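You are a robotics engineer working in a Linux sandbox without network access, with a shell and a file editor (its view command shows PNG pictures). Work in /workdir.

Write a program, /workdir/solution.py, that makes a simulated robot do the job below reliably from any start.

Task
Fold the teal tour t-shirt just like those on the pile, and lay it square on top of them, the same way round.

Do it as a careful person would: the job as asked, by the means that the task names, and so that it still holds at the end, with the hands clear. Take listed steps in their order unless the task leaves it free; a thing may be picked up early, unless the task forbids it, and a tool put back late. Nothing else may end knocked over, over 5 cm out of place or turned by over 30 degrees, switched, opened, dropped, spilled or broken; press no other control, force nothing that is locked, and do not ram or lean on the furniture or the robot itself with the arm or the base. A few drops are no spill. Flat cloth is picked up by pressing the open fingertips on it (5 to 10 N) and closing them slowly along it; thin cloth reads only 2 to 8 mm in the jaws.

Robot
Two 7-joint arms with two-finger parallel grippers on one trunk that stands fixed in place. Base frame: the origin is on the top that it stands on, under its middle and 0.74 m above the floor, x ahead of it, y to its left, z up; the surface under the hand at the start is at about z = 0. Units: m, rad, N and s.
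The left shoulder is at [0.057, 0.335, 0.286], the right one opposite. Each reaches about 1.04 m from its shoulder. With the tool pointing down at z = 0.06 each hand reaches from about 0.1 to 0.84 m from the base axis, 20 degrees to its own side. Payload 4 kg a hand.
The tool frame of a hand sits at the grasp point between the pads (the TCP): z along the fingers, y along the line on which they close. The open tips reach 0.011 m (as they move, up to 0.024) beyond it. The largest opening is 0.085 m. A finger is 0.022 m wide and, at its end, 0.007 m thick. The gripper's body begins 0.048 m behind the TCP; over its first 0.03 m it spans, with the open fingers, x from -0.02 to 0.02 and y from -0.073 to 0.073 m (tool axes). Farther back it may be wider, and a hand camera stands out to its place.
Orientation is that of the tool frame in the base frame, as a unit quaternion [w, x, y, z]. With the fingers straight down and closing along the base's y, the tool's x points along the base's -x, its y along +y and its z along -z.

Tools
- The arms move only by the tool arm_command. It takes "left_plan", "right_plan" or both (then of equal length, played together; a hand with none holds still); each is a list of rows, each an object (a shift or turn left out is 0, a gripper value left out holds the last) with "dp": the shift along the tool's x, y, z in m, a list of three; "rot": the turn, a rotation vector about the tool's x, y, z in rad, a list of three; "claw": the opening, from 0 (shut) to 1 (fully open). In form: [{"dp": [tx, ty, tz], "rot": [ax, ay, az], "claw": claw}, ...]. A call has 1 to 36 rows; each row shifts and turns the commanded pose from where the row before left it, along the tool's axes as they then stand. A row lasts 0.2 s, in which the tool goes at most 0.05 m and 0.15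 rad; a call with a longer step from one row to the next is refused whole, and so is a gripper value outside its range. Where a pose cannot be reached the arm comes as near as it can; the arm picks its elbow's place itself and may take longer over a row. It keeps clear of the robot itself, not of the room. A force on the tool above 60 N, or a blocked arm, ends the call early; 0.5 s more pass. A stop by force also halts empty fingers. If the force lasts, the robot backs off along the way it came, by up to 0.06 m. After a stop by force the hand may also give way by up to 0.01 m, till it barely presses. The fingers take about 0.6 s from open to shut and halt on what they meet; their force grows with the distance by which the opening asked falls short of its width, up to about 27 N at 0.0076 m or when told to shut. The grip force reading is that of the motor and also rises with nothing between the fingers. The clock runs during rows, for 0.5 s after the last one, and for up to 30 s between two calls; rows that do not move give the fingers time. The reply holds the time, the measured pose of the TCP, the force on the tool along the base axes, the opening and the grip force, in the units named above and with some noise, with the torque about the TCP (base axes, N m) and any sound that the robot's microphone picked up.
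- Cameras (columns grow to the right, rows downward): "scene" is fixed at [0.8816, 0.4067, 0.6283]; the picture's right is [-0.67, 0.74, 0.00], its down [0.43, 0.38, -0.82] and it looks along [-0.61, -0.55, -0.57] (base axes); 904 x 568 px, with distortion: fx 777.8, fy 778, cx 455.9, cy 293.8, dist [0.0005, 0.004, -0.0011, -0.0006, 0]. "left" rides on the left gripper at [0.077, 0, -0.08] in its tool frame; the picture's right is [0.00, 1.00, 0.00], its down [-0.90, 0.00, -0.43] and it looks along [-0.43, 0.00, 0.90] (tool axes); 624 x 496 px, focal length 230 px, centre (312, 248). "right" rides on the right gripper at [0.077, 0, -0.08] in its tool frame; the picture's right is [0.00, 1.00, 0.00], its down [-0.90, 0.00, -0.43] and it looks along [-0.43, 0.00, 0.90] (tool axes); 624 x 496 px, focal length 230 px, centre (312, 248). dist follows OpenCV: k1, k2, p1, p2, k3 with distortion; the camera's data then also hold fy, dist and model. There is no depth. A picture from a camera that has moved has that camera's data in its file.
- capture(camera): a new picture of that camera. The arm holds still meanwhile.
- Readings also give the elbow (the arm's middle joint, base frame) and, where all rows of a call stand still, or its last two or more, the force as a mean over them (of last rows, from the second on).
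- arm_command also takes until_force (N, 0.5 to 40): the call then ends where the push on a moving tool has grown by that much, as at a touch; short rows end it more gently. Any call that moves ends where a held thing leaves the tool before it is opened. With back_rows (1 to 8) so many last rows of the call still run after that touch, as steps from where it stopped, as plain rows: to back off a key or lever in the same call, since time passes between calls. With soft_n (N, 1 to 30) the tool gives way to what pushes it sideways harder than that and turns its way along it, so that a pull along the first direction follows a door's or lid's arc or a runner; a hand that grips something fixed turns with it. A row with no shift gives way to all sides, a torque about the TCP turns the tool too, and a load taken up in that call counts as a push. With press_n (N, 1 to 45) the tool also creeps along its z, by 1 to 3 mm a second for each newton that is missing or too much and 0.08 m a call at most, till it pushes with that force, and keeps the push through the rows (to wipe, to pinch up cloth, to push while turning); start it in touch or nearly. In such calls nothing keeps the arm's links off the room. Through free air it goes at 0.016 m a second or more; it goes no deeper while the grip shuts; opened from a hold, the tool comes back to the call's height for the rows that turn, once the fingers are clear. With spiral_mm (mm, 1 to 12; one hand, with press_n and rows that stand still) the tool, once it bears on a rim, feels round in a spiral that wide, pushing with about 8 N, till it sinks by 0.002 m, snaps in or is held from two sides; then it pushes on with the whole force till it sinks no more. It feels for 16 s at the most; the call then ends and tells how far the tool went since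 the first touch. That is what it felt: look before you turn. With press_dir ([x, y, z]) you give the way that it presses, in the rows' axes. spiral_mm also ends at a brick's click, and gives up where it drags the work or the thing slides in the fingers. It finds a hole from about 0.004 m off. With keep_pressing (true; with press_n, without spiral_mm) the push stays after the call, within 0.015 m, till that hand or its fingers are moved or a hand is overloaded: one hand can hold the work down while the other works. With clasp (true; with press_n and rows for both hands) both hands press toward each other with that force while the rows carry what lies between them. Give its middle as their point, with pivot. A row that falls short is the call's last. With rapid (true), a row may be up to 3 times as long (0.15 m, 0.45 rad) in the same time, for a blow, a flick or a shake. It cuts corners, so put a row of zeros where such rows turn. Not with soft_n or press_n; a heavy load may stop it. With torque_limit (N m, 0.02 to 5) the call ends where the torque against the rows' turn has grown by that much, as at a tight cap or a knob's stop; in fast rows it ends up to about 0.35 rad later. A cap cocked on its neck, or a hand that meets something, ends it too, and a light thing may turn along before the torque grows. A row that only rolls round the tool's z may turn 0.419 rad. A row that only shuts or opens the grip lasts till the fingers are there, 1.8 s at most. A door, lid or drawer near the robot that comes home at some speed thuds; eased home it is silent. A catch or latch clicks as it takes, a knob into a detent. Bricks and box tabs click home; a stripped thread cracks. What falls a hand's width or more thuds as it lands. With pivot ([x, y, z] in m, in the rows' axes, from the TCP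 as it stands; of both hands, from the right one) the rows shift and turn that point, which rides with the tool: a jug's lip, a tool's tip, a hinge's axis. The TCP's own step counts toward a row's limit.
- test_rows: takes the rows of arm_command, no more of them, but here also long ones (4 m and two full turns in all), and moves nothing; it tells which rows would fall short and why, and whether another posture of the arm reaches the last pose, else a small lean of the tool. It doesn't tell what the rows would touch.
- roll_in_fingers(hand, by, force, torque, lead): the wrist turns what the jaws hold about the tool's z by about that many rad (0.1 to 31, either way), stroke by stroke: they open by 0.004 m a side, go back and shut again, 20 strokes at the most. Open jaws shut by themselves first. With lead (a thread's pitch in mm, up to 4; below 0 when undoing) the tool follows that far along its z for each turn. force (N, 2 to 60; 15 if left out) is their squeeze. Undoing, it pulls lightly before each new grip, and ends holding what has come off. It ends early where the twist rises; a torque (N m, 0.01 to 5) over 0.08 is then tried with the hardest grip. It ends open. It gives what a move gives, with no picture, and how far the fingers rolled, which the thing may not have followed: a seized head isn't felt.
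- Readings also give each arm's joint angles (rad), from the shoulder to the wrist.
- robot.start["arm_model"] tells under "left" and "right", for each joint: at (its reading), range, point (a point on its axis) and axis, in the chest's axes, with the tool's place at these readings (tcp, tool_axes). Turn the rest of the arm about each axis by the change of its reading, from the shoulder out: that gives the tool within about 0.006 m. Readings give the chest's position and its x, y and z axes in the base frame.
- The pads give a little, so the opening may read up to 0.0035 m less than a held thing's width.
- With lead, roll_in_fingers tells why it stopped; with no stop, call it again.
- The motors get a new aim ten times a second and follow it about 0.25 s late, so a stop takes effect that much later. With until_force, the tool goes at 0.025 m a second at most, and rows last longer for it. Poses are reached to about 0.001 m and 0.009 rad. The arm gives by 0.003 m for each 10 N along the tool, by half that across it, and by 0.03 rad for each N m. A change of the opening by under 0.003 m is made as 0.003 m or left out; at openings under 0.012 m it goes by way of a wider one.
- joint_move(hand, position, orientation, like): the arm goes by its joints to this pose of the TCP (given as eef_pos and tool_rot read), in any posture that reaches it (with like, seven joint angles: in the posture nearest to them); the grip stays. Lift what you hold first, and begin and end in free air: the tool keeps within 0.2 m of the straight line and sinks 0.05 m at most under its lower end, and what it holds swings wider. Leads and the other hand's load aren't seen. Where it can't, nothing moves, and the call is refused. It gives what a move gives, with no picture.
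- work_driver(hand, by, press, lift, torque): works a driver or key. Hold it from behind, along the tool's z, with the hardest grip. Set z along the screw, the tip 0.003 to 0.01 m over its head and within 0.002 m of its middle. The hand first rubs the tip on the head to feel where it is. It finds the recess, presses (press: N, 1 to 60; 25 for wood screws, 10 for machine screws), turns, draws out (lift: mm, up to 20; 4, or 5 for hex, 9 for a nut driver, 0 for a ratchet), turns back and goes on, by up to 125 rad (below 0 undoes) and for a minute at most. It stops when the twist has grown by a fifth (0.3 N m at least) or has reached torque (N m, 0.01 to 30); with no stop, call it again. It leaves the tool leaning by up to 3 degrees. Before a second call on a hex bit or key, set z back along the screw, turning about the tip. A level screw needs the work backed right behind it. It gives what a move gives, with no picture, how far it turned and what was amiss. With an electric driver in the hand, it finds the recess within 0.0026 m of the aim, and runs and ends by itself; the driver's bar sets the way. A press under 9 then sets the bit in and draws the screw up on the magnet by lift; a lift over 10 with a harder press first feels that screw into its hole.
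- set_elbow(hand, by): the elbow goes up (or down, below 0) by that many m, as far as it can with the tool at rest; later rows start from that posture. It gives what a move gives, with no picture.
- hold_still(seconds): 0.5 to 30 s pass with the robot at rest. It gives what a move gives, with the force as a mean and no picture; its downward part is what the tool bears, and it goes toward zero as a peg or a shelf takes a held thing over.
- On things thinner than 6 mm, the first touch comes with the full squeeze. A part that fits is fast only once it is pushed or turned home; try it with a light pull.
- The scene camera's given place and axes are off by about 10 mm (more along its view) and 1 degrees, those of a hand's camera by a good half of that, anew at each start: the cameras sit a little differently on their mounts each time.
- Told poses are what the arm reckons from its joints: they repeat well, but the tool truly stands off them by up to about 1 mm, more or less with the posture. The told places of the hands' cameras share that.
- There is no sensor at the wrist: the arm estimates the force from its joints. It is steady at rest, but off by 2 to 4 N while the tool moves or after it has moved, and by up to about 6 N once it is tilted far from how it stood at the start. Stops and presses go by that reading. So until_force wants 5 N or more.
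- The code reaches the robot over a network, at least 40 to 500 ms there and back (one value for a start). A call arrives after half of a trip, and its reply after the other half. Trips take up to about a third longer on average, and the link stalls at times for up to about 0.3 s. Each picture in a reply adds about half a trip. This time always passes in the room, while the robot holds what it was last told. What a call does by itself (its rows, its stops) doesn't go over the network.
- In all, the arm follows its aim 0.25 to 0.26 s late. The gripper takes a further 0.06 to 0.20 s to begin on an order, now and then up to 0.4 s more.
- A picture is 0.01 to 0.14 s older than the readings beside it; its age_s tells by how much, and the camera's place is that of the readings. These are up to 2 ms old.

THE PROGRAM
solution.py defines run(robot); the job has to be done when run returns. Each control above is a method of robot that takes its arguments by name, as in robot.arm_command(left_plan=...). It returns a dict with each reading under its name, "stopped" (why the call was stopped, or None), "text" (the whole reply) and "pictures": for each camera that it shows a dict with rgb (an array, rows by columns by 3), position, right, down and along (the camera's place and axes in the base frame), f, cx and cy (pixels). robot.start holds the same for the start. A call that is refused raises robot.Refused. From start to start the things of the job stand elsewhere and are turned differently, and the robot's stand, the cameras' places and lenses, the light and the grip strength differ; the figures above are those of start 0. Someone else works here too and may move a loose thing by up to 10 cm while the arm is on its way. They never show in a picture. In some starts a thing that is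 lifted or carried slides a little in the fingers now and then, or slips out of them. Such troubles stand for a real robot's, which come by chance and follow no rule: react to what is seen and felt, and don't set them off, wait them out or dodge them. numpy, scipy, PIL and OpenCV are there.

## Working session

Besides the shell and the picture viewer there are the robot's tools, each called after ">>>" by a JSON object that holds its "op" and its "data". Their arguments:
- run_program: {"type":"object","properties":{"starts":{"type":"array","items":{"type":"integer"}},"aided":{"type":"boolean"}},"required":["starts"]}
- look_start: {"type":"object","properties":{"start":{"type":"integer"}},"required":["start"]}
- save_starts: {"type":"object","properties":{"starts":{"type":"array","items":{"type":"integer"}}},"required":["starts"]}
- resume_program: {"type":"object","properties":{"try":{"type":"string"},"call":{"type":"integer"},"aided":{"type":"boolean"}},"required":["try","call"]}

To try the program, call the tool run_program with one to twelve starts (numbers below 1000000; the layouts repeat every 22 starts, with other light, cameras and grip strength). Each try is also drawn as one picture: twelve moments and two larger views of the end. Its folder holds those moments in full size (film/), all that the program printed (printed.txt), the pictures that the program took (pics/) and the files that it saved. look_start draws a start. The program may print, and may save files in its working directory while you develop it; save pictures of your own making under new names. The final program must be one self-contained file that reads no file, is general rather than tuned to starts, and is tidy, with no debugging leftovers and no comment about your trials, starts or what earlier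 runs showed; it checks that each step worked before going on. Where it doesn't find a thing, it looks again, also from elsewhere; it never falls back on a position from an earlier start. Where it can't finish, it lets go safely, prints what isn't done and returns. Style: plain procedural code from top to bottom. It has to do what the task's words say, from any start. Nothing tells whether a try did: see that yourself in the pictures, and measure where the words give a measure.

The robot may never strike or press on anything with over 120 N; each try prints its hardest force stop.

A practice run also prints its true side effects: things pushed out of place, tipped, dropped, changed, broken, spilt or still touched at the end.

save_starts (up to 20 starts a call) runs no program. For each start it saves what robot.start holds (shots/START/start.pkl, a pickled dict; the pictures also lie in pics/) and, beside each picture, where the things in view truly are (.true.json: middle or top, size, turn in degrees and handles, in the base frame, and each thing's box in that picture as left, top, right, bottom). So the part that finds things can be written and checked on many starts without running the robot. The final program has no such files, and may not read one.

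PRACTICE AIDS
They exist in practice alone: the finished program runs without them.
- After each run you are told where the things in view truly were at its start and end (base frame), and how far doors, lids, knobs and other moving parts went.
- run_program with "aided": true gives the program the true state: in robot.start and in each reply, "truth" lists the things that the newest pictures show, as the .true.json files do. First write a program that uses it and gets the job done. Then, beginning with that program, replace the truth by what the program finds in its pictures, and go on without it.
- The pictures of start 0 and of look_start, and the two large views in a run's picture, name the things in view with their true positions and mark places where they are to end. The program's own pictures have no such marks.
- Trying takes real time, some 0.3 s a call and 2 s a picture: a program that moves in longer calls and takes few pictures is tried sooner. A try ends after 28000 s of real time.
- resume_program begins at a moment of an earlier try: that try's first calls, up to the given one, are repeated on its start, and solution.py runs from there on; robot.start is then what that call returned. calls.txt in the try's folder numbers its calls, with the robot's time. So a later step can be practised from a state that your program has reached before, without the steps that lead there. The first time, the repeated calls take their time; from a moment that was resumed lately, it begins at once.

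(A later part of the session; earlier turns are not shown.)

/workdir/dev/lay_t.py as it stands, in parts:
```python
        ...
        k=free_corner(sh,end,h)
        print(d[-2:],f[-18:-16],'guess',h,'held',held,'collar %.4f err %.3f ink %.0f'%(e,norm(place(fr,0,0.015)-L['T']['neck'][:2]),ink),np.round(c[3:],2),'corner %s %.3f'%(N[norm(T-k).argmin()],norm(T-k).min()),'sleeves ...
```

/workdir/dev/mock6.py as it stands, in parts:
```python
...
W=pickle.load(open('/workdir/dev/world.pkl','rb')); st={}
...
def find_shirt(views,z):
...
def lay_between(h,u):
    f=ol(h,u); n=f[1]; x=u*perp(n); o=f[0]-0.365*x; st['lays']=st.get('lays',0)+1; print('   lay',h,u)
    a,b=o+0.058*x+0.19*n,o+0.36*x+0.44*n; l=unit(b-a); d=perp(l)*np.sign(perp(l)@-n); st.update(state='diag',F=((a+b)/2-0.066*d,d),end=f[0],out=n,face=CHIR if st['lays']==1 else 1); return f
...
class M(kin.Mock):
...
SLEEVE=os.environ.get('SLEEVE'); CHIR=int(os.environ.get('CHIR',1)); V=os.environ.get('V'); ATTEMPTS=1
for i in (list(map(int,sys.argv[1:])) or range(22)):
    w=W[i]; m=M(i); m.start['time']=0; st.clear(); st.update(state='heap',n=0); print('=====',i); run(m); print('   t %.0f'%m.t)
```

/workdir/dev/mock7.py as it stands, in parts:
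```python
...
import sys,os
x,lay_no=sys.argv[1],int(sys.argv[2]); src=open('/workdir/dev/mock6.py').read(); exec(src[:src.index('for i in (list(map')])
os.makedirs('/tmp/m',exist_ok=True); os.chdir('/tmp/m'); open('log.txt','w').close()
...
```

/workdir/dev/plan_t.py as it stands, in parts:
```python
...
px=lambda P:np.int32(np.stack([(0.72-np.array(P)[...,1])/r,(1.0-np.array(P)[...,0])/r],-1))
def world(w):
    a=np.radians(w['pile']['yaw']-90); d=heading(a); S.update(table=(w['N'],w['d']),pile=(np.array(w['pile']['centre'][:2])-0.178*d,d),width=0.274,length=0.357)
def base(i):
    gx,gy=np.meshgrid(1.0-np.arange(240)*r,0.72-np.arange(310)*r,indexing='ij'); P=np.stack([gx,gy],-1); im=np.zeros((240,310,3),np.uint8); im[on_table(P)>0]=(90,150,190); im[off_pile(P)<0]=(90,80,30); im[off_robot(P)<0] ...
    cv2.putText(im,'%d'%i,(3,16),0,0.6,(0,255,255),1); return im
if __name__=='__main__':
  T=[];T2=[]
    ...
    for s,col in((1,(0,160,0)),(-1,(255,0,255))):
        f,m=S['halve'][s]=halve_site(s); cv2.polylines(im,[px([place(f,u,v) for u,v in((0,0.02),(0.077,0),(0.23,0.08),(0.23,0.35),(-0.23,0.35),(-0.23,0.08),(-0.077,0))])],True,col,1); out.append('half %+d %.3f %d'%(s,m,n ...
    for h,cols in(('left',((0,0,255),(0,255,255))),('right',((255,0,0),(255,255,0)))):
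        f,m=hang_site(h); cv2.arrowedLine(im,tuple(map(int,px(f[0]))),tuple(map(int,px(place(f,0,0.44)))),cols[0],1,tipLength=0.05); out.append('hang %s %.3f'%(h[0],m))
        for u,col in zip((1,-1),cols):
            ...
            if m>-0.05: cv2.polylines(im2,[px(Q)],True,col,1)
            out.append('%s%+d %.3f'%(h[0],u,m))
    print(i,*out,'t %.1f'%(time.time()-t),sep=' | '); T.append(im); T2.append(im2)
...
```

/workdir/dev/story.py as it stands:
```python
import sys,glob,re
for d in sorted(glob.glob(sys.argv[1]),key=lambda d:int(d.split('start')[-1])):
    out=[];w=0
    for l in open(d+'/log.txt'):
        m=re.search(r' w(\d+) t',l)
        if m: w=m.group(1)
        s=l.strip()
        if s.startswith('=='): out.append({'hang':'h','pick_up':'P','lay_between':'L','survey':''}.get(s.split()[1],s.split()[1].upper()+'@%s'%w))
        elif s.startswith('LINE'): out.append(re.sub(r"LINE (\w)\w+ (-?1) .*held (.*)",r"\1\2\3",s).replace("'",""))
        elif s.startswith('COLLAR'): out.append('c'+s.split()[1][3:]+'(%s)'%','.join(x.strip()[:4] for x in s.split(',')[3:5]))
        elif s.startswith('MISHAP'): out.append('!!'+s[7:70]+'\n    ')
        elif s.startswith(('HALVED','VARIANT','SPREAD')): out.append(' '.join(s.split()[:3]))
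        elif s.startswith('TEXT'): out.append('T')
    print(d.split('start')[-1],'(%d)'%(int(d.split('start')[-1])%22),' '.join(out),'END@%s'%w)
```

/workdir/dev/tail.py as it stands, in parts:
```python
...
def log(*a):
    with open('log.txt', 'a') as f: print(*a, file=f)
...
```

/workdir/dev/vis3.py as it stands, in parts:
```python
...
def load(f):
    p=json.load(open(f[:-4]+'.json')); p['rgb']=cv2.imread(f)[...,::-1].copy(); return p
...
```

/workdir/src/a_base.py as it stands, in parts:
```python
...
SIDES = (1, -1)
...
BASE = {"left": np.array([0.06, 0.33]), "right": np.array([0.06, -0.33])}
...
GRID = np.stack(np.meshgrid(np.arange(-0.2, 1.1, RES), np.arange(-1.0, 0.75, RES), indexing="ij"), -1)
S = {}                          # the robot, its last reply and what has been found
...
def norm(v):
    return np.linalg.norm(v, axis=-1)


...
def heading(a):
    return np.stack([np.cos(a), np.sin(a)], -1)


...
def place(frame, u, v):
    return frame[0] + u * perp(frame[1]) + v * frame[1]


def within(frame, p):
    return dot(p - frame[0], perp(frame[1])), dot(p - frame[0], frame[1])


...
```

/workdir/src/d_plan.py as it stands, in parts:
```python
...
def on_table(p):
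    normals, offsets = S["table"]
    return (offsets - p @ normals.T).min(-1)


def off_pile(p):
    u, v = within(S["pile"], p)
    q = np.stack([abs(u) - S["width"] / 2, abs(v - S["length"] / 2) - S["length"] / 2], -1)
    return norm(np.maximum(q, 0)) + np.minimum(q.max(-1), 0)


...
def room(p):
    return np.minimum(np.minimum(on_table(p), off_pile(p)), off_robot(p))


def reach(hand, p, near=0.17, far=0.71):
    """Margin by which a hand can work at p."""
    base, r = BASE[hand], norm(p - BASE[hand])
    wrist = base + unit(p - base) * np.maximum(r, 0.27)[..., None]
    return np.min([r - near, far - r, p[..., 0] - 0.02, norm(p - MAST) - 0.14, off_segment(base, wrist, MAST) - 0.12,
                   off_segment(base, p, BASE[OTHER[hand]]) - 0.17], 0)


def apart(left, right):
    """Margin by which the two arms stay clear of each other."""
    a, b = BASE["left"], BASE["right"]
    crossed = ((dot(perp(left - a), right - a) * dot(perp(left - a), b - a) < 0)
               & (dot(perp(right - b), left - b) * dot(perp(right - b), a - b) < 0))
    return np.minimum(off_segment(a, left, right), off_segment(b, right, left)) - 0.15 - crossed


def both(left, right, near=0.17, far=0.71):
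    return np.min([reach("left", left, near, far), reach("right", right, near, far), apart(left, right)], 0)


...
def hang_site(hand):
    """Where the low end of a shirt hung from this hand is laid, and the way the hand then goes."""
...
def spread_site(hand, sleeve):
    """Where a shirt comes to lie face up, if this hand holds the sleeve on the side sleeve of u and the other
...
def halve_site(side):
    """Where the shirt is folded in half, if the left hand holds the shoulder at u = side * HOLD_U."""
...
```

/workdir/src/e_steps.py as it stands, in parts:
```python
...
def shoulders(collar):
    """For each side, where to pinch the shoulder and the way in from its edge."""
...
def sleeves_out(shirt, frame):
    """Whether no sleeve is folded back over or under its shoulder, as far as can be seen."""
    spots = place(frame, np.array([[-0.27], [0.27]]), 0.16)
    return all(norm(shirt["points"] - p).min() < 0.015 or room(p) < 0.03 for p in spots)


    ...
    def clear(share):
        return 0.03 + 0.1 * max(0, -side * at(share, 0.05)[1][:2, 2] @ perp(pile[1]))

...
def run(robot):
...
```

View /workdir/pics/s2.png

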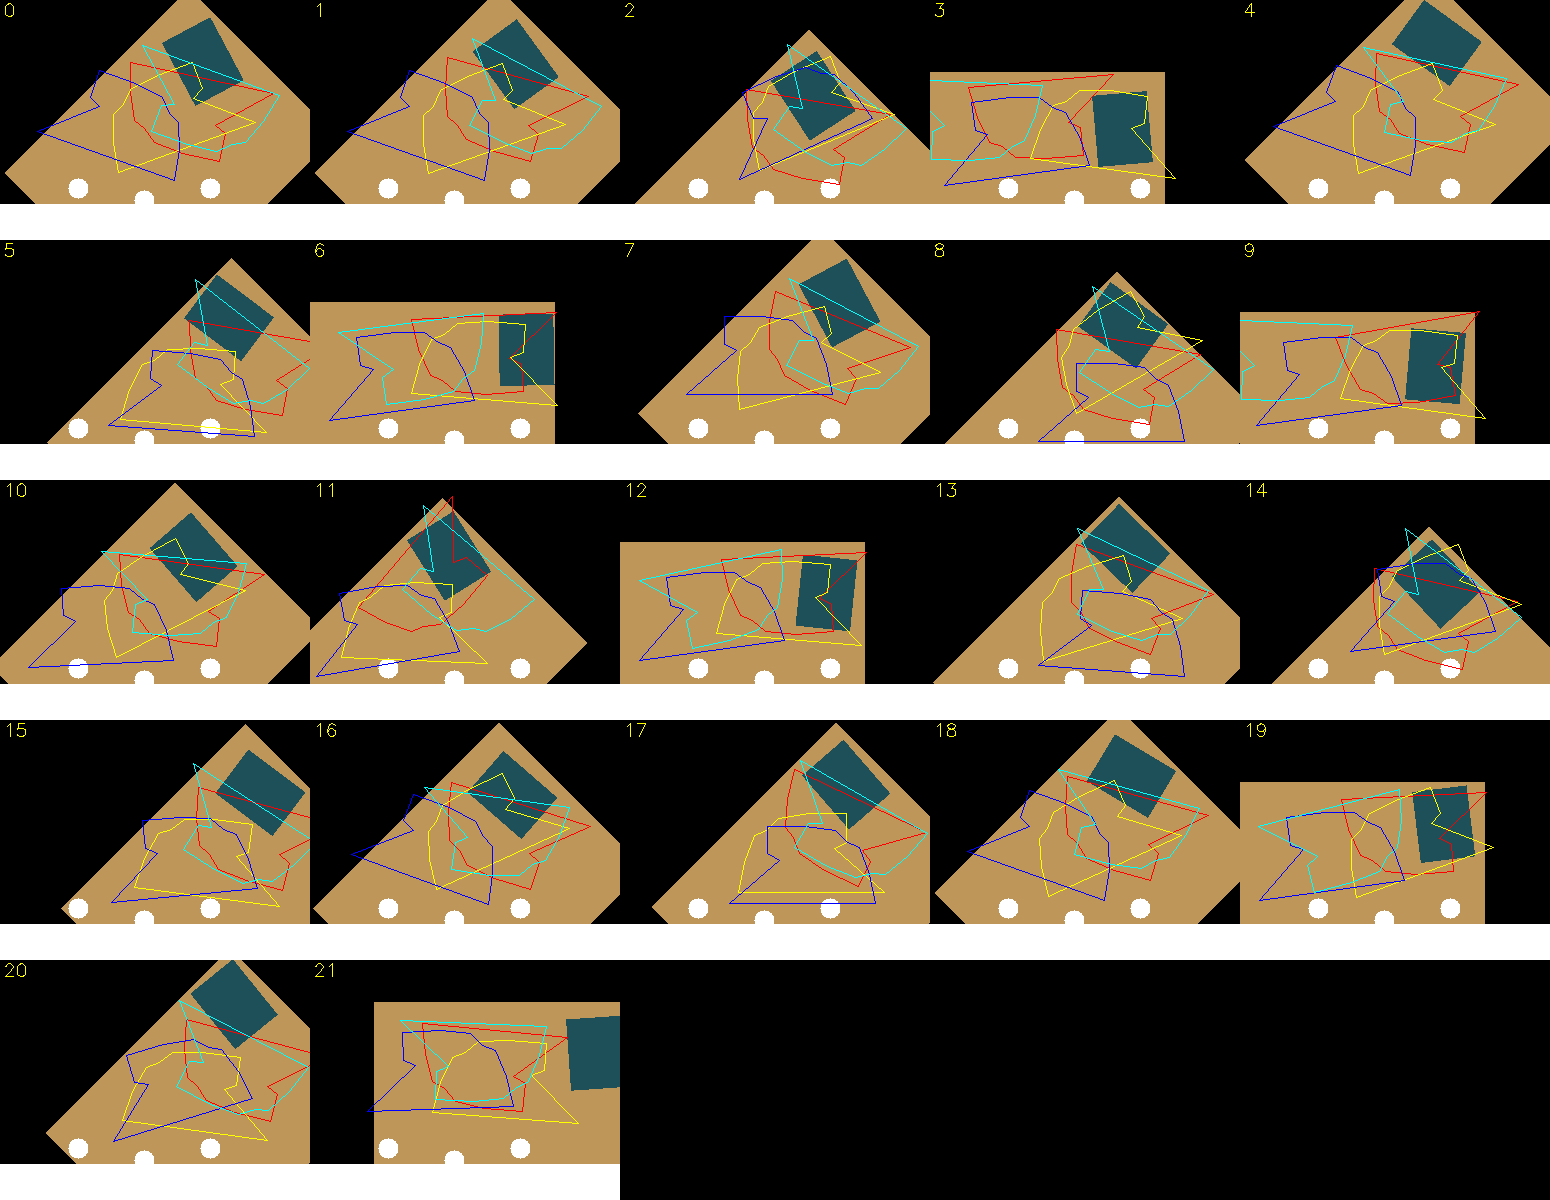

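View /workdir/pics/s.png

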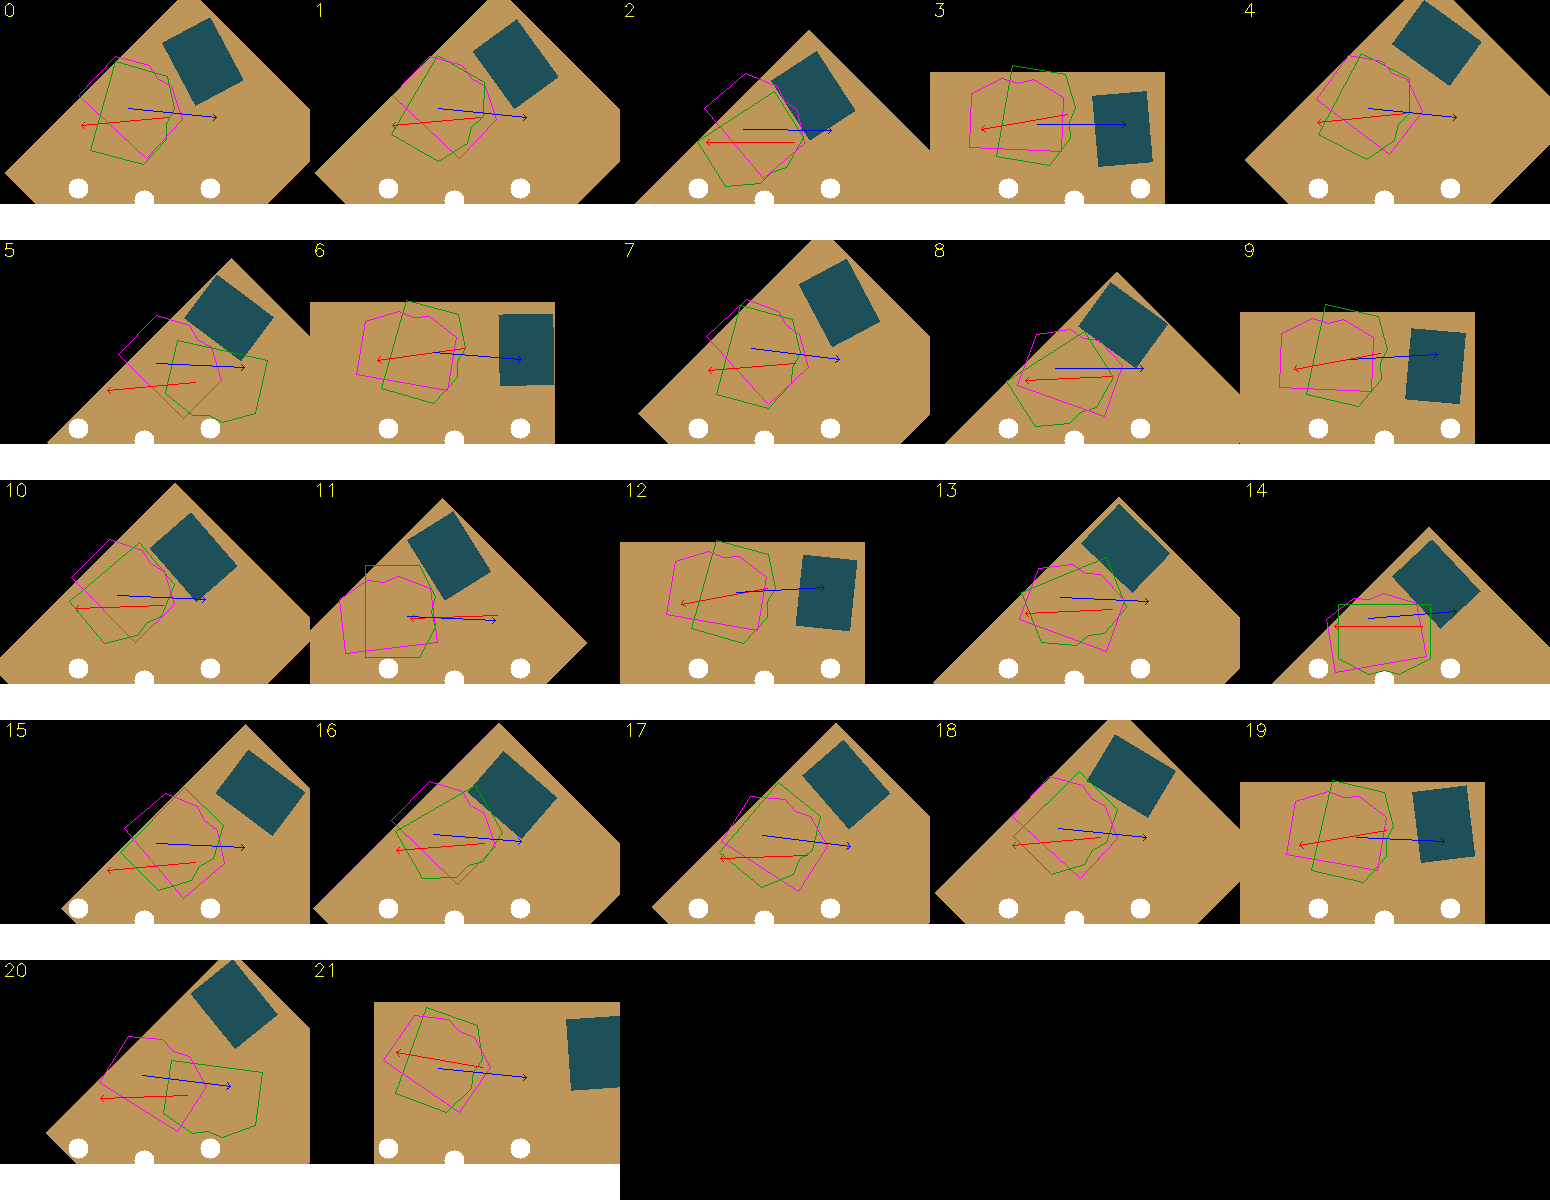

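```bash
cd /workdir && cat > dev/m5.py <<'EOF'
import sys
src=open('/workdir/dev/mock6.py').read(); exec(src[:src.index('for i in (list(map')])
osl=sleeves_out
ofc=find_collar
def find_collar(s,*a):
    r=ofc(s,*a); print('    collar %.4f'%r[0],np.round(r[1],2))
    if r[1] is not None:
        sp=shoulders(r[1]); print('     spots',[np.round(sp[k][0],2) for k in SIDES],'room',[round(room(sp[k][0]),3) for k in SIDES],'both',[round(both(sp[k][0],sp[-k][0],0.14,0.8),3) for k in SIDES],'halve',[round(S['halve'][k][1],3) for k in SIDES],'sleeves',osl(s,(r[1][:2],heading(r[1][2]))))
        for k in SIDES: print('       ',k,'reach',round(reach('left',sp[k][0],.14,.8),3),round(reach('right',sp[-k][0],.14,.8),3),'apart',round(apart(sp[k][0],sp[-k][0]),3))
    return r
for i in map(int,sys.argv[1:]):
    w=W[i]; m=M(i); m.start['time']=0; st.clear(); st.update(state='heap',n=0); print('=====',i); run(m)
EOF
python3 dev/m5.py 2 8 | cut -c1-200 | awk '/=====/{n=0} n++<12'; python3 dev/story.py 'runs/01[56]_*' | cut -c1-330
```

```text
===== 2
   clipped by 0.021 lay_between
   lay left 1
    collar 0.0005 [ 0.16 -0.01 -0.87  0.49  0.48  1.01]
     spots [array([0.36, 0.05]), array([ 0.07, -0.2 ])] room [np.float64(0.157), np.float64(0.083)] both [np.float64(-0.025), np.float64(-0.073)] halve [np.float64(-0.03), np.float64(-0.036)] sleeves 
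        1 reach 0.162 -0.025 apart 0.231
        -1 reach -0.056 0.131 apart -0.073
   clipped by 0.021 lay_between
   lay left 1
    collar 0.0005 [ 0.16 -0.01 -0.87  0.49  0.48  1.01]
     spots [array([0.36, 0.05]), array([ 0.07, -0.2 ])] room [np.float64(0.157), np.float64(0.083)] both [np.float64(-0.025), np.float64(-0.073)] halve [np.float64(-0.03), np.float64(-0.036)] sleeves 
        1 reach 0.162 -0.025 apart 0.231
===== 8
   clipped by 0.021 lay_between
   lay left 1
    collar 0.0005 [ 0.16 -0.01 -0.87  0.49  0.48  1.01]
     spots [array([0.36, 0.05]), array([ 0.07, -0.2 ])] room [np.float64(0.157), np.float64(0.083)] both [np.float64(-0.025), np.float64(-0.073)] halve [np.float64(-0.03), np.float64(-0.021)] sleeves 
        1 reach 0.162 -0.025 apart 0.231
        -1 reach -0.056 0.131 apart -0.073
   clipped by 0.021 lay_between
   lay left 1
    collar 0.0005 [ 0.16 -0.01 -0.87  0.49  0.48  1.01]
     spots [array([0.36, 0.05]), array([ 0.07, -0.2 ])] room [np.float64(0.157), np.float64(0.083)] both [np.float64(-0.025), np.float64(-0.073)] halve [np.float64(-0.03), np.float64(-0.021)] sleeves 
        1 reach 0.162 -0.025 apart 0.231
44 (0)  P h h L LINE right [0.647, -0.222, 0.0, 0.738, 0.685] side -1 c071(-0.8,0.81) h L LINE right [0.647, -0.222, 0.0, 0.738, 0.717] side -1 c030(0.62,0.16) h L T LINE left [0.727, -0.09, 0.0, 2.134, 0.715] side -1 c067(0.13,1.55) !!spread the collar does not come to lie open
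     h h L LINE left [0.727, -0.09, 0.0, 2.134, 0.733] side -1 c045(1.55,0.03) h L LINE left [0.727, -0.09, 0.0, 2.134, 0.735] side -1 c056(1.54,0.15) h L LINE right [0.647, -0.222, 0.0, 0.738, 0.728] side -1 c016(0.48,0.48) SPREAD side -1 HALVE@2672 STACK@2788 CHECK@2932 !!check the shirt does not lie square on the pile
     END@2940
45 (1)  P h h L LINE right [0.647, -0.222, 0.0, 0.738, 0.716] side -1 c022(0.53,0.52) SPREAD side -1 HALVE@871 STACK@1075 CHECK@1349 END@1370
46 (2)  P h h L LINE right [0.587, -0.448, 0.0, 0.873, 0.732] side -1 c024(0.46,0.51) h L LINE left [0.498, -0.29, 0.0, 1.316, 0.733] side -1 c027(0.63,0.49) SPREAD side 1 HALVE@1537 STACK@1704 CHECK@1878 !!check cloth sticks out beside the pile
     END@1888
47 (3)  P h h L LINE left [0.613, -0.107, 0.0, 1.531, 0.665] side -1 c063(0.28,0.64) h L LINE left [0.613, -0.107, 0.0, 1.531, 0.732] side -1 c060(0.02,0.41) h L LINE left [0.613, -0.107, 0.0, 1.531, 0.733] side -1 c065(-0.9,0.01) !!spread the collar does not come to lie open
     h h L LINE left [0.613, -0.107, 0.0, 1.531, 0.734] side -1 c024(0.51,0.47) h L LINE right [0.132, 0.33, 0.0, 1.745, 0.733] side 1 c058(-0.3,0.29) h L LINE left [0.613, -0.107, 0.0, 1.531, 0.736] side -1 c073(0.36,0.37) !!spread the collar does not come to lie open
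     END@2829
50 (6)  P h h L LINE right [0.148, 0.242, 0.0, 1.705, 0.736] side 1 c022(0.45,0.37) SPREAD side -1 HALVE@973 STACK@1192 CHECK@1531 !!check cloth sticks out beside the pile
     END@1539
51 (7)  P h h L LINE right [0.63, -0.257, 0.0, 0.698, 0.712] side -1 c044(0.53,0.52) h L LINE right [0.63, -0.257, 0.0, 0.698, 0.711] side -1 c017(0.62,0.48) h L LINE left [0.708, -0.195, 0.0, 2.0, 0.735] side -1 c021(0.52,0.45) SPREAD side 1 HALVE@1665 STACK@1840 CHECK@1990 !!check the shirt does not lie square on the pile
     END@1996
53 (9)  P h h L LINE right [0.132, 0.338, 0.0, 1.745, 0.736] side 1 c014(0.45,0.40) h L LINE left [0.587, -0.15, 0.0, 1.625, 0.733] side -1 c019(0.42,0.66) h L LINE right [0.132, 0.338, 0.0, 1.745, 0.733] side 1 c059(-0.4,0.54) !!spread the collar does not come to lie open
     h h L LINE left [0.587, -0.15, 0.0, 1.625, 0.735] side -1 c099(-0.9,0.26) h L LINE left [0.587, -0.15, 0.0, 1.625, 0.734] side -1 c047(0.44,-0.3) h L LINE left [0.587, -0.15, 0.0, 1.625, 0.733] side -1 c066(0.26,0.28) !!spread the collar does not come to lie open
     END@2915
54 (10)  P h h L LINE left [0.603, -0.247, 0.0, 1.396, 0.735] side -1 c022(0.51,0.55) SPREAD side 1 HALVE@870 STACK@1185 CHECK@1416 !!check cloth sticks out beside the pile
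     END@1424
56 (12)  P h h L LINE right [0.148, 0.277, 0.0, 1.705, 0.734] side 1 c022(0.49,0.51) SPREAD side 1 HALVE@952 STACK@1242 CHECK@1481 !!check cloth sticks out beside the pile
     END@1489
57 (13)  P h h !!hang stopped in row 13 (left hand): the held thing left the too
     P h h L LINE left [0.683, -0.037, 0.0, 2.403, 0.734] side -1 c036(0.85,0.06) h L T LINE left [0.683, -0.037, 0.0, 2.403, 0.691] side -1 c061(0.13,1.60) h L T LINE left [0.683, -0.037, 0.0, 2.403, 0.728] side -1 c027(0.35,0.39) !!spread the collar does not come to lie open
     END@2189
60 (16)  P h h L LINE left [0.56, -0.3, 0.0, 1.262, 0.734] side -1 c018(0.43,0.57) h L LINE right [0.63, -0.257, 0.0, 0.698, 0.72] side -1 c063(0.64,0.62) h L LINE left [0.56, -0.3, 0.0, 1.262, 0.736] side -1 c021(0.49,0.46) SPREAD side 1 HALVE@1687 STACK@1864 CHECK@2008 !!check cloth sticks out beside the pile
     END@2014
63 (19)  P h h L LINE left [0.622, -0.17, 0.0, 1.531, 0.655] side -1 c052(1.15,-0.0) h L LINE left [0.622, -0.17, 0.0, 1.531, 0.616] side -1 c120(0.51,-0.0) h L LINE left [0.622, -0.17, 0.0, 1.531, 0.733] side -1 c037(1.10,-0.2) !!spread the collar does not come to lie open
     h h L LINE left [0.622, -0.17, 0.0, 1.531, 0.734] side -1 c087(0.24,0.54) h L LINE left [0.622, -0.17, 0.0, 1.531, 0.734] side -1 c097(1.36,2.93) h L LINE left [0.622, -0.17, 0.0, 1.531, 0.718] side -1 c071(0.20,1.54) !!spread the collar does not come to lie open
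     END@2848
66 (0)  P h h !!hang stopped in row 8 (right hand): the held thing left the too
     P h h L l1[u0 0.00, h0 0.02] c024(0.51,0.44) h L l1[u0 0.00, h0 0.02] c034(0.48,0.43) h L T r-1[u0 0.01, u1 0.01] c072(0.31,1.46) h L l-1[h1 0.02, u1 0.02] c066(0.15,1.36) !!spread the collar does not come to lie open
     END@2649
67 (1)  P h h L T l1[u0 0.10, h0 0.03] c046(0.52,0.37) h L r1[u1 0.10, h1 0.01] c073(1.19,0.34) h L T l1[u1 0.14, h1 0.04] c061(0.59,0.64) h L T l1[u0 0.01, h0 0.02] c020(0.54,0.44) SPREAD side 1 HALVE@2697 VARIANT halve run0 VARIANT halve run12 END@3006
69 (3)  P h h L r1[h0 0.03, u0 0.01] c019(0.46,0.43) SPREAD side -1 HALVE@1187 VARIANT halve run0 VARIANT halve run12 VARIANT halve straight VARIANT halve final c031(0.56,0.12) HALVED L 0.344 STACK@1941 VARIANT stack nodrift VARIANT stack lead5 VARIANT stack mid VARIANT stack final DRAG@2430 DRAG@2572 END@2748
70 (4)  P h h L T l1[u1 0.09, h1 0.07] !!measure_pile the pile can't be made out
     P !!measure_pile the pile can't be made out
     P !!measure_pile the pile can't be made out
     P h h L l1[u1 0.05, h1 0.01] c022(0.51,0.43) h L l-1[u1 0.05, h1 0.02] c044(0.39,0.18) h L END@3005
72 (6)  P h h L r1[h1 0.03, u0 0.15] c053(0.54,0.44) h L l-1[h1 0.19, u1 0.14] c083(0.68,0.37) h L l-1[h0 0.09, u0 0.02] c068(0.62,-0.0) h L l1[h1 0.05, u1 0.14] c059(0.13,-0.4) !!spread the collar does not come to lie open
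     END@2402
73 (7)  P h h L T l1[u0 0.17, h1 0.00] c048(0.89,0.16) h L l-1[u0 0.01, h0 0.02] c023(0.49,0.45) h L T l1[u0 0.01, h0 0.02] c025(0.62,0.52) SPREAD side 1 HALVE@1993 VARIANT halve run0 VARIANT halve run12 VARIANT halve straight VARIANT halve final c230(2.86,-0.9) !!halved_frame the collar does not lie open, or the fold across i
     END@2639
74 (8)  P h h L l1[u1 0.12, h1 0.07] c054(-0.0,1.11) h L l1[h0 0.01, u0 0.03] c042(0.28,1.15) h L T r-1[h1 0.00, u1 0.02] c026(0.48,0.60) SPREAD side 1 HALVE@1931 VARIANT halve run0 VARIANT halve run12 VARIANT halve straight VARIANT halve final c026(0.48,0.41) HALVED L 0.335 STACK@2566 VARIANT stack nodrift VARIANT stack lead5 V
76 (10)  P h h L l1[h0 0.02, u0 0.02] c033(0.46,0.52) h L r-1[h1 0.02, u1 0.01] c019(0.51,0.65) SPREAD side 1 HALVE@1484 VARIANT halve run0 VARIANT halve run12 VARIANT halve straight VARIANT halve final c019(0.51,0.51) HALVED L 0.351 STACK@2117 VARIANT stack nodrift VARIANT stack lead5 VARIANT stack mid VARIANT stack final DRAG@
     END@3011
78 (12)  P h h L r1[h1 0.03, u1 0.16] c042(1.21,0.10) h L l1[h0 0.01, u0 0.09] c050(0.66,0.89) h L l-1[h1 0.16, u0 0.18] c067(0.87,0.39) h L l-1[h0 0.04, u0 0.03] c054(1.03,0.16) !!spread the collar does not come to lie open
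     P h h L r1[h0 0.02, u0 0.08] c064(0.32,0.92) h END@3028
82 (16)  P h h L T l1[u1 0.05, u0 0.09] c037(0.63,-0.2) h L T r-1[u0 0.02, h0 0.03] c052(0.64,0.45) T T h T !!hang the shirt does not hang from the hand
     P h h L T l1[u0 0.11, h0 0.03] c092(0.5,0.67) h L r1[u0 0.05, h0 0.03] c053(0.63,0.49) h END@3057
86 (20)  P h h L T T l1[h0 0.02, u0 0.02] c022(0.42,0.30) h L T r-1[h1 0.02, u1 0.01] c022(0.51,0.53) SPREAD side 1 HALVE@1650 VARIANT halve run0 VARIANT halve run12 VARIANT halve straight VARIANT halve final c013(0.53,0.42) HALVED L 0.352 STACK@2222 VARIANT stack nodrift VARIANT stack lead5 VARIANT stack mid VARIANT stack final
285 (21)  P h !!hang stopped in row 7 (left hand): the held thing left the tool
     P h h L l1[u1 0.01, h1 0.02] c042(0.34,0.62) h L l1[u0 0.02, h0 0.03] c017(0.73,0.43) h L l1[u0 0.03, h0 0.03] c016(0.57,0.44) SPREAD side 1 HALVE@2040 VARIANT halve run0 VARIANT halve run12 VARIANT halve straight VARIANT halve final c029(-0.1,0.22) HALVED L 0.314 STACK@2651 VARIANT stack nodrift VARIANT stack lead5 VARIANT
```

```bash
cd /workdir && cat > dev/plan_s.py <<'EOF'
import sys
src=open('/workdir/dev/plan_t.py').read(); exec(src[:src.index("if __name__")])
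T=[]
for i in map(int,sys.argv[1:]):
    w=W[i]
    for s in (0,0.1,0.17,0.24):
        world(w); P=S['pile']; S['pile']=(P[0]-s*P[1],P[1]); im=base(i); out=[]
        S['halve']={}
        for k,col in((1,(0,160,0)),(-1,(255,0,255))):
            f,m=S['halve'][k]=halve_site(k); cv2.polylines(im,[px([place(f,u,v) for u,v in((0,0.02),(0.077,0),(0.23,0.08),(0.23,0.35),(-0.23,0.35),(-0.23,0.08),(-0.077,0))])],True,col,1); out.append('half %+d %.3f'%(k,m))
        for h,cols in(('left',((0,0,255),(0,255,255))),('right',((255,0,0),(255,255,0)))):
            f,m=hang_site(h); out.append('hang %s %.3f'%(h[0],m))
            for u,col in zip((1,-1),cols):
                f,m=spread_site(h,u); Q=[place(f,u*(x-0.365),y) for x,y in((0,0),(0.03,0.15),(0.08,0.28),(0.14,0.31),(0.2,0.37),(0.35,0.39),(0.54,0.39),(0.54,0.25),(0.48,0.22),(0.73,0))]
                if m>-0.02: cv2.polylines(im,[px(Q)],True,col,1)
                out.append('%s%+d %.3f'%(h[0],u,m))
        C=np.array([place(S['pile'],u,v) for u in(-.137,.137) for v in(0,.357)])
        print(i,s,*out,'far %.2f'%norm(BASE['left']-place(S['pile'],-.137,.33)),'base %.2f'%off_pile(BASE['right']),'tab %.2f'%on_table(C).min(),sep=' | '); T.append(im)
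cv2.imwrite('pics/s.png',np.vstack([np.hstack(T[i:i+4]) for i in range(0,len(T),4)]))
EOF
python3 dev/plan_s.py 2 5 8 11 14 13
```

```text
2 | 0 | half +1 -0.030 | half -1 -0.036 | hang l 0.001 | l+1 -0.017 | l-1 -0.027 | hang r 0.049 | r+1 -0.033 | r-1 -0.020 | far 0.90 | base 0.26 | tab 0.05
2 | 0.1 | half +1 -0.030 | half -1 -0.033 | hang l 0.001 | l+1 -0.017 | l-1 -0.018 | hang r 0.049 | r+1 -0.023 | r-1 -0.025 | far 0.88 | base 0.16 | tab 0.07
2 | 0.17 | half +1 -0.030 | half -1 -0.032 | hang l 0.001 | l+1 -0.017 | l-1 -0.017 | hang r 0.049 | r+1 -0.021 | r-1 -0.026 | far 0.87 | base 0.10 | tab 0.08
2 | 0.24 | half +1 -0.018 | half -1 -0.023 | hang l 0.006 | l+1 -0.008 | l-1 -0.008 | hang r 0.050 | r+1 -0.013 | r-1 -0.024 | far 0.87 | base 0.05 | tab 0.10
5 | 0 | half +1 -0.015 | half -1 -0.005 | hang l 0.002 | l+1 -0.005 | l-1 -0.004 | hang r 0.039 | r+1 -0.021 | r-1 -0.004 | far 1.04 | base 0.37 | tab 0.01
5 | 0.1 | half +1 -0.020 | half -1 0.003 | hang l 0.002 | l+1 -0.008 | l-1 0.000 | hang r 0.039 | r+1 -0.022 | r-1 -0.009 | far 1.05 | base 0.36 | tab 0.05
5 | 0.17 | half +1 -0.029 | half -1 -0.002 | hang l 0.002 | l+1 -0.015 | l-1 0.009 | hang r 0.039 | r+1 -0.022 | r-1 -0.016 | far 1.07 | base 0.36 | tab 0.04
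5 | 0.24 | half +1 -0.027 | half -1 0.001 | hang l 0.002 | l+1 -0.013 | l-1 0.015 | hang r 0.039 | r+1 -0.022 | r-1 -0.014 | far 1.09 | base 0.36 | tab 0.03
8 | 0 | half +1 -0.030 | half -1 -0.022 | hang l 0.021 | l+1 -0.016 | l-1 -0.027 | hang r 0.056 | r+1 -0.036 | r-1 -0.022 | far 0.89 | base 0.30 | tab 0.00
8 | 0.1 | half +1 -0.026 | half -1 -0.022 | hang l 0.021 | l+1 -0.014 | l-1 -0.011 | hang r 0.057 | r+1 -0.030 | r-1 -0.021 | far 0.90 | base 0.25 | tab -0.01
8 | 0.17 | half +1 -0.026 | half -1 -0.016 | hang l 0.021 | l+1 -0.014 | l-1 -0.002 | hang r 0.059 | r+1 -0.033 | r-1 -0.021 | far 0.91 | base 0.23 | tab -0.02
8 | 0.24 | half +1 -0.019 | half -1 -0.004 | hang l 0.025 | l+1 -0.009 | l-1 0.010 | hang r 0.062 | r+1 -0.043 | r-1 -0.020 | far 0.93 | base 0.23 | tab -0.03
11 | 0 | half +1 -0.016 | half -1 -0.008 | hang l 0.033 | l+1 -0.004 | l-1 -0.011 | hang r 0.023 | r+1 -0.016 | r-1 -0.006 | far 0.84 | base 0.49 | tab 0.01
11 | 0.1 | half +1 -0.016 | half -1 -0.008 | hang l 0.010 | l+1 -0.007 | l-1 -0.011 | hang r 0.018 | r+1 -0.014 | r-1 -0.011 | far 0.78 | base 0.39 | tab 0.03
11 | 0.17 | half +1 -0.016 | half -1 -0.008 | hang l 0.010 | l+1 -0.010 | l-1 0.000 | hang r 0.018 | r+1 -0.010 | r-1 -0.013 | far 0.75 | base 0.32 | tab 0.05
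11 | 0.24 | half +1 -0.006 | half -1 -0.008 | hang l 0.010 | l+1 -0.007 | l-1 0.003 | hang r 0.018 | r+1 -0.011 | r-1 -0.012 | far 0.73 | base 0.25 | tab 0.06
14 | 0 | half +1 -0.044 | half -1 -0.045 | hang l -0.014 | l+1 -0.036 | l-1 -0.039 | hang r 0.035 | r+1 -0.041 | r-1 -0.035 | far 0.86 | base 0.20 | tab 0.04
14 | 0.1 | half +1 -0.044 | half -1 -0.045 | hang l -0.014 | l+1 -0.036 | l-1 -0.031 | hang r 0.035 | r+1 -0.035 | r-1 -0.044 | far 0.86 | base 0.13 | tab 0.04
14 | 0.17 | half +1 -0.044 | half -1 -0.042 | hang l -0.014 | l+1 -0.036 | l-1 -0.028 | hang r 0.035 | r+1 -0.033 | r-1 -0.044 | far 0.86 | base 0.10 | tab 0.04
14 | 0.24 | half +1 -0.032 | half -1 -0.034 | hang l -0.001 | l+1 -0.032 | l-1 -0.019 | hang r 0.039 | r+1 -0.033 | r-1 -0.045 | far 0.87 | base 0.10 | tab 0.04
13 | 0 | half +1 -0.008 | half -1 0.008 | hang l 0.045 | l+1 0.006 | l-1 -0.002 | hang r 0.073 | r+1 -0.025 | r-1 -0.000 | far 0.99 | base 0.38 | tab 0.02
13 | 0.1 | half +1 -0.007 | half -1 0.008 | hang l 0.045 | l+1 0.006 | l-1 0.011 | hang r 0.073 | r+1 -0.030 | r-1 -0.001 | far 0.98 | base 0.31 | tab 0.02
13 | 0.17 | half +1 -0.001 | half -1 0.008 | hang l 0.045 | l+1 0.011 | l-1 0.020 | hang r 0.073 | r+1 -0.030 | r-1 0.000 | far 0.98 | base 0.27 | tab 0.02
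13 | 0.24 | half +1 -0.001 | half -1 0.011 | hang l 0.045 | l+1 0.011 | l-1 0.025 | hang r 0.074 | r+1 -0.030 | r-1 -0.003 | far 0.98 | base 0.25 | tab 0.02
```

View /workdir/pics/s.png

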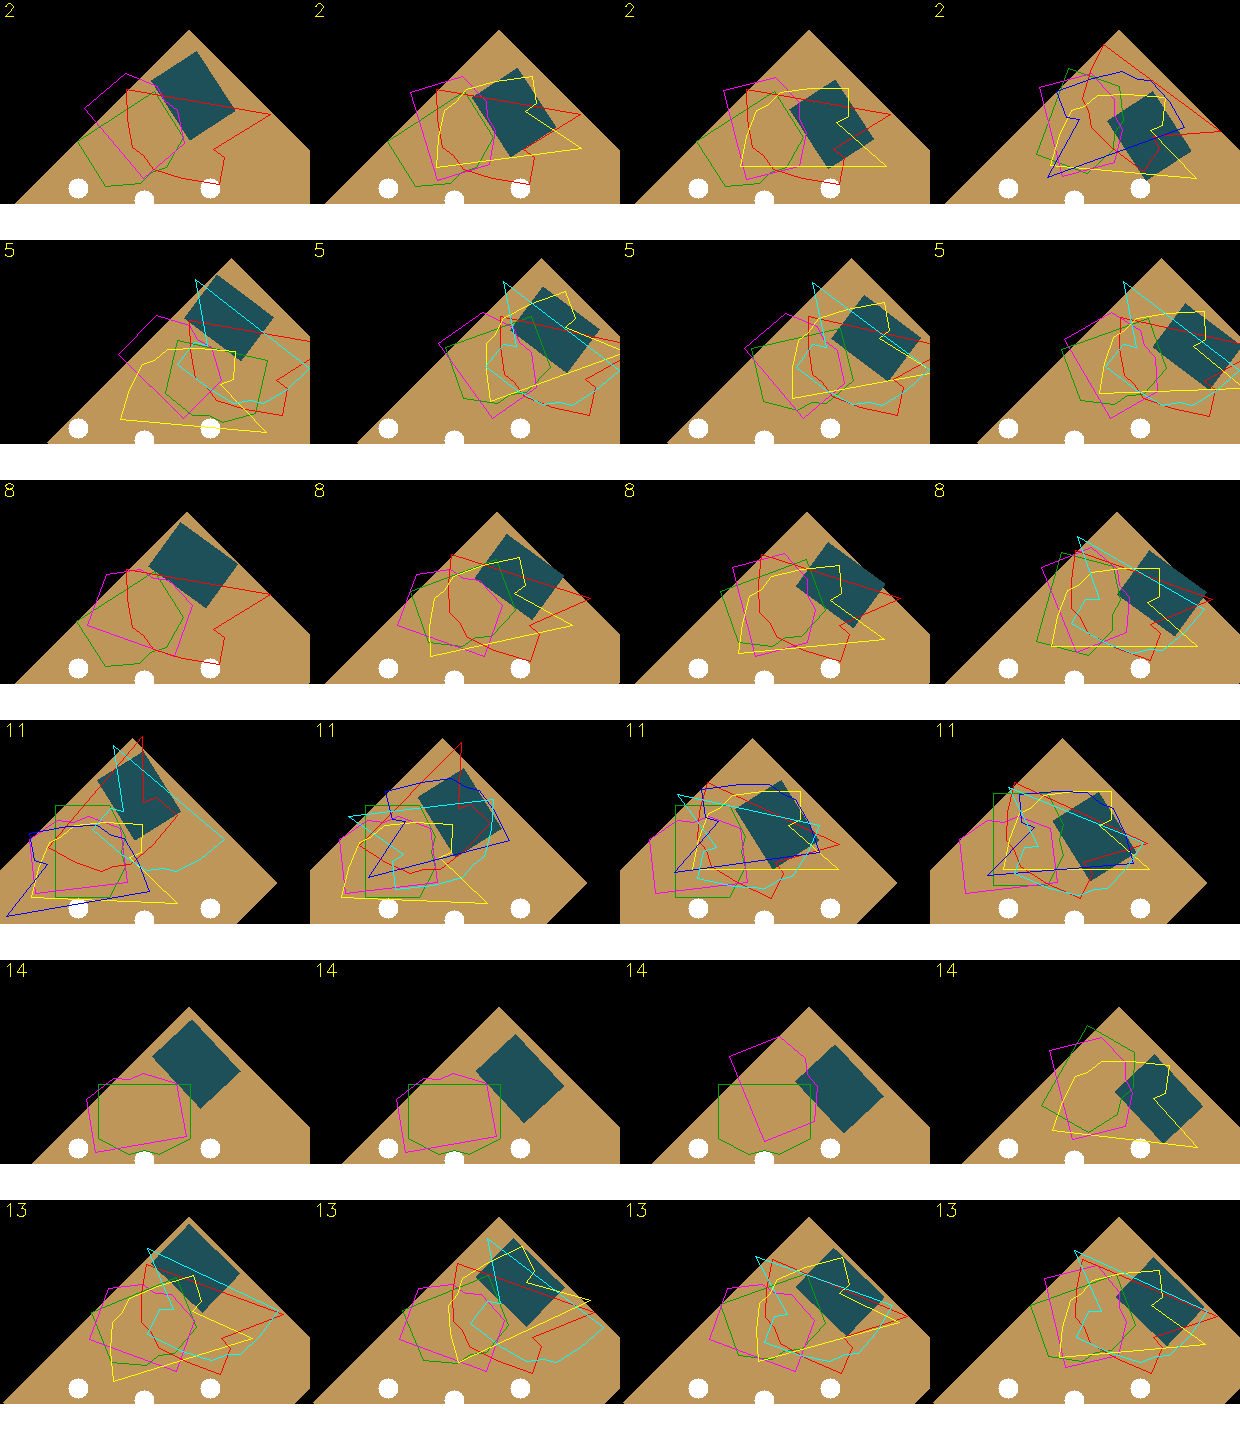

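```bash
cd /workdir && cat > dev/sh_t.py <<'EOF'
import sys,glob,pickle,re,os
exec(''.join(open('/workdir/src/%s.py'%n).read() for n in('a_base','b_move','c_see','d_plan','e_steps')))
for d in sorted(glob.glob(sys.argv[1]),key=lambda d:int(d.split('start')[-1])):
    lines=[l.split()[1:3] for l in open(d+'/log.txt') if l.strip().startswith('LINE')]
    for f,(h,u) in zip(sorted(glob.glob(d+'/look*lay_between.pkl')),lines):
        L=pickle.load(open(f,'rb')); S.clear(); S.update(L['S']); S['inside']=on_table(GRID); u=int(u)
        sh=find_shirt(L['data'],0.006); m,c=find_collar(sh); site=S['spread'][h,u][0]
        if m>0.0036 or min(c[3:5])<0.25: continue
        loc=lambda p:np.round([u*within(site,p)[0]+0.365,within(site,p)[1]],2).tolist()
        sp=sorted(loc(s[0]) for s in shoulders(c).values()); face=max(i.sum() for i in sh['inks'])>15
        print(d[5:],h[0],u,'face',int(face),'%.4f'%m,sp,'corners',sorted(loc(np.array(p[:2])) for p in L['T']['own_corners'][2:]),'sl',sleeves_out(sh,(c[:2],heading(c[2]))),'both',[round(both(shoulders(c)[k][0],shoulders(c)[-k][0],0.14,0.8),3) for k in SIDES],[round(S['halve'][k][1],3) for k in SIDES])
EOF
python3 dev/sh_t.py 'runs/018_*' | sed 's/np.float64//g'
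```

```text
018_start88 l 1 face 1 0.0016 [[0.05, 0.13], [0.34, 0.39]] corners [[0.04, -0.03], [0.51, 0.45]] sl True both [(0.09), (-0.134)] [(0.027), (0.037)]
018_start88 l 1 face 1 0.0012 [[0.06, 0.12], [0.32, 0.39]] corners [[0.05, -0.04], [0.48, 0.46]] sl True both [(0.1), (-0.12)] [(0.027), (0.037)]
018_start89 l 1 face 1 0.0017 [[0.04, 0.11], [0.32, 0.38]] corners [[-0.0, -0.01], [0.49, 0.39]] sl True both [(0.116), (-0.127)] [(0.028), (0.042)]
018_start91 r 1 face 0 0.0032 [[0.08, 0.11], [0.37, 0.32]] corners [[-0.01, -0.05], [0.55, 0.37]] sl True both [(-1.14), (0.102)] [(0.032), (0.027)]
018_start91 r -1 face 1 0.0020 [[0.03, 0.06], [0.31, 0.31]] corners [[-0.03, -0.01], [0.48, 0.37]] sl True both [(0.113), (-0.952)] [(0.032), (0.027)]
018_start92 l 1 face 0 0.0027 [[0.03, -0.02], [0.26, 0.28]] corners [[0.03, 0.06], [0.42, 0.38]] sl False both [(0.036), (-0.143)] [(0.044), (0.054)]
018_start92 l 1 face 1 0.0023 [[0.06, 0.15], [0.33, 0.41]] corners [[0.01, -0.03], [0.5, 0.45]] sl True both [(0.108), (-1.145)] [(0.044), (0.054)]
018_start94 r -1 face 1 0.0021 [[0.04, 0.1], [0.31, 0.37]] corners [[-0.01, -0.01], [0.48, 0.39]] sl True both [(0.109), (-0.105)] [(0.052), (0.036)]
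018_start95 l 1 face 0 0.0016 [[0.42, 0.38], [0.68, 0.1]] corners [[0.25, 0.42], [0.68, -0.05]] sl True both [(-0.014), (-0.231)] [(0.012), (0.024)]
018_start95 l -1 face 1 0.0020 [[0.06, 0.11], [0.33, 0.37]] corners [[-0.01, 0.01], [0.46, 0.4]] sl True both [(-0.103), (0.147)] [(0.012), (0.024)]
018_start98 l 1 face 1 0.0016 [[0.04, 0.15], [0.32, 0.41]] corners [[0.01, -0.02], [0.49, 0.44]] sl True both [(0.085), (-0.107)] [(0.011), (0.016)]
018_start98 r 1 face 0 0.0019 [[0.05, 0.12], [0.33, 0.38]] corners [[-0.01, -0.0], [0.49, 0.43]] sl True both [(-0.132), (0.095)] [(0.011), (0.016)]
018_start103 r 1 face 1 0.0022 [[0.01, 0.01], [0.25, 0.3]] corners [[-0.02, -0.01], [0.4, 0.38]] sl False both [(-0.91), (0.077)] [(-0.031), (-0.002)]
018_start103 l -1 face 1 0.0017 [[0.06, 0.07], [0.33, 0.33]] corners [[0.04, -0.0], [0.51, 0.38]] sl True both [(-0.112), (0.074)] [(-0.031), (-0.002)]
018_start104 l 1 face 0 0.0015 [[0.06, 0.11], [0.34, 0.37]] corners [[0.0, -0.0], [0.52, 0.41]] sl True both [(0.078), (-0.133)] [(0.006), (0.016)]
018_start108 l 1 face 0 0.0034 [[0.05, 0.07], [0.28, 0.33]] corners [[0.0, 0.01], [0.45, 0.4]] sl True both [(-0.005), (-1.038)] [(-0.013), (0.011)]
018_start108 r 1 face 1 0.0020 [[0.04, 0.12], [0.3, 0.39]] corners [[-0.03, -0.01], [0.48, 0.45]] sl True both [(-0.896), (0.094)] [(-0.013), (0.011)]
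018_start307 l 1 face 0 0.0020 [[0.4, 0.36], [0.69, 0.11]] corners [[0.22, 0.4], [0.71, 0.01]] sl True both [(0.055), (-0.154)] [(0.069), (0.056)]
018_start307 r 1 face 1 0.0020 [[0.07, 0.06], [0.29, 0.36]] corners [[0.02, 0.01], [0.46, 0.42]] sl False both [(-1.103), (0.15)] [(0.069), (0.056)]
```

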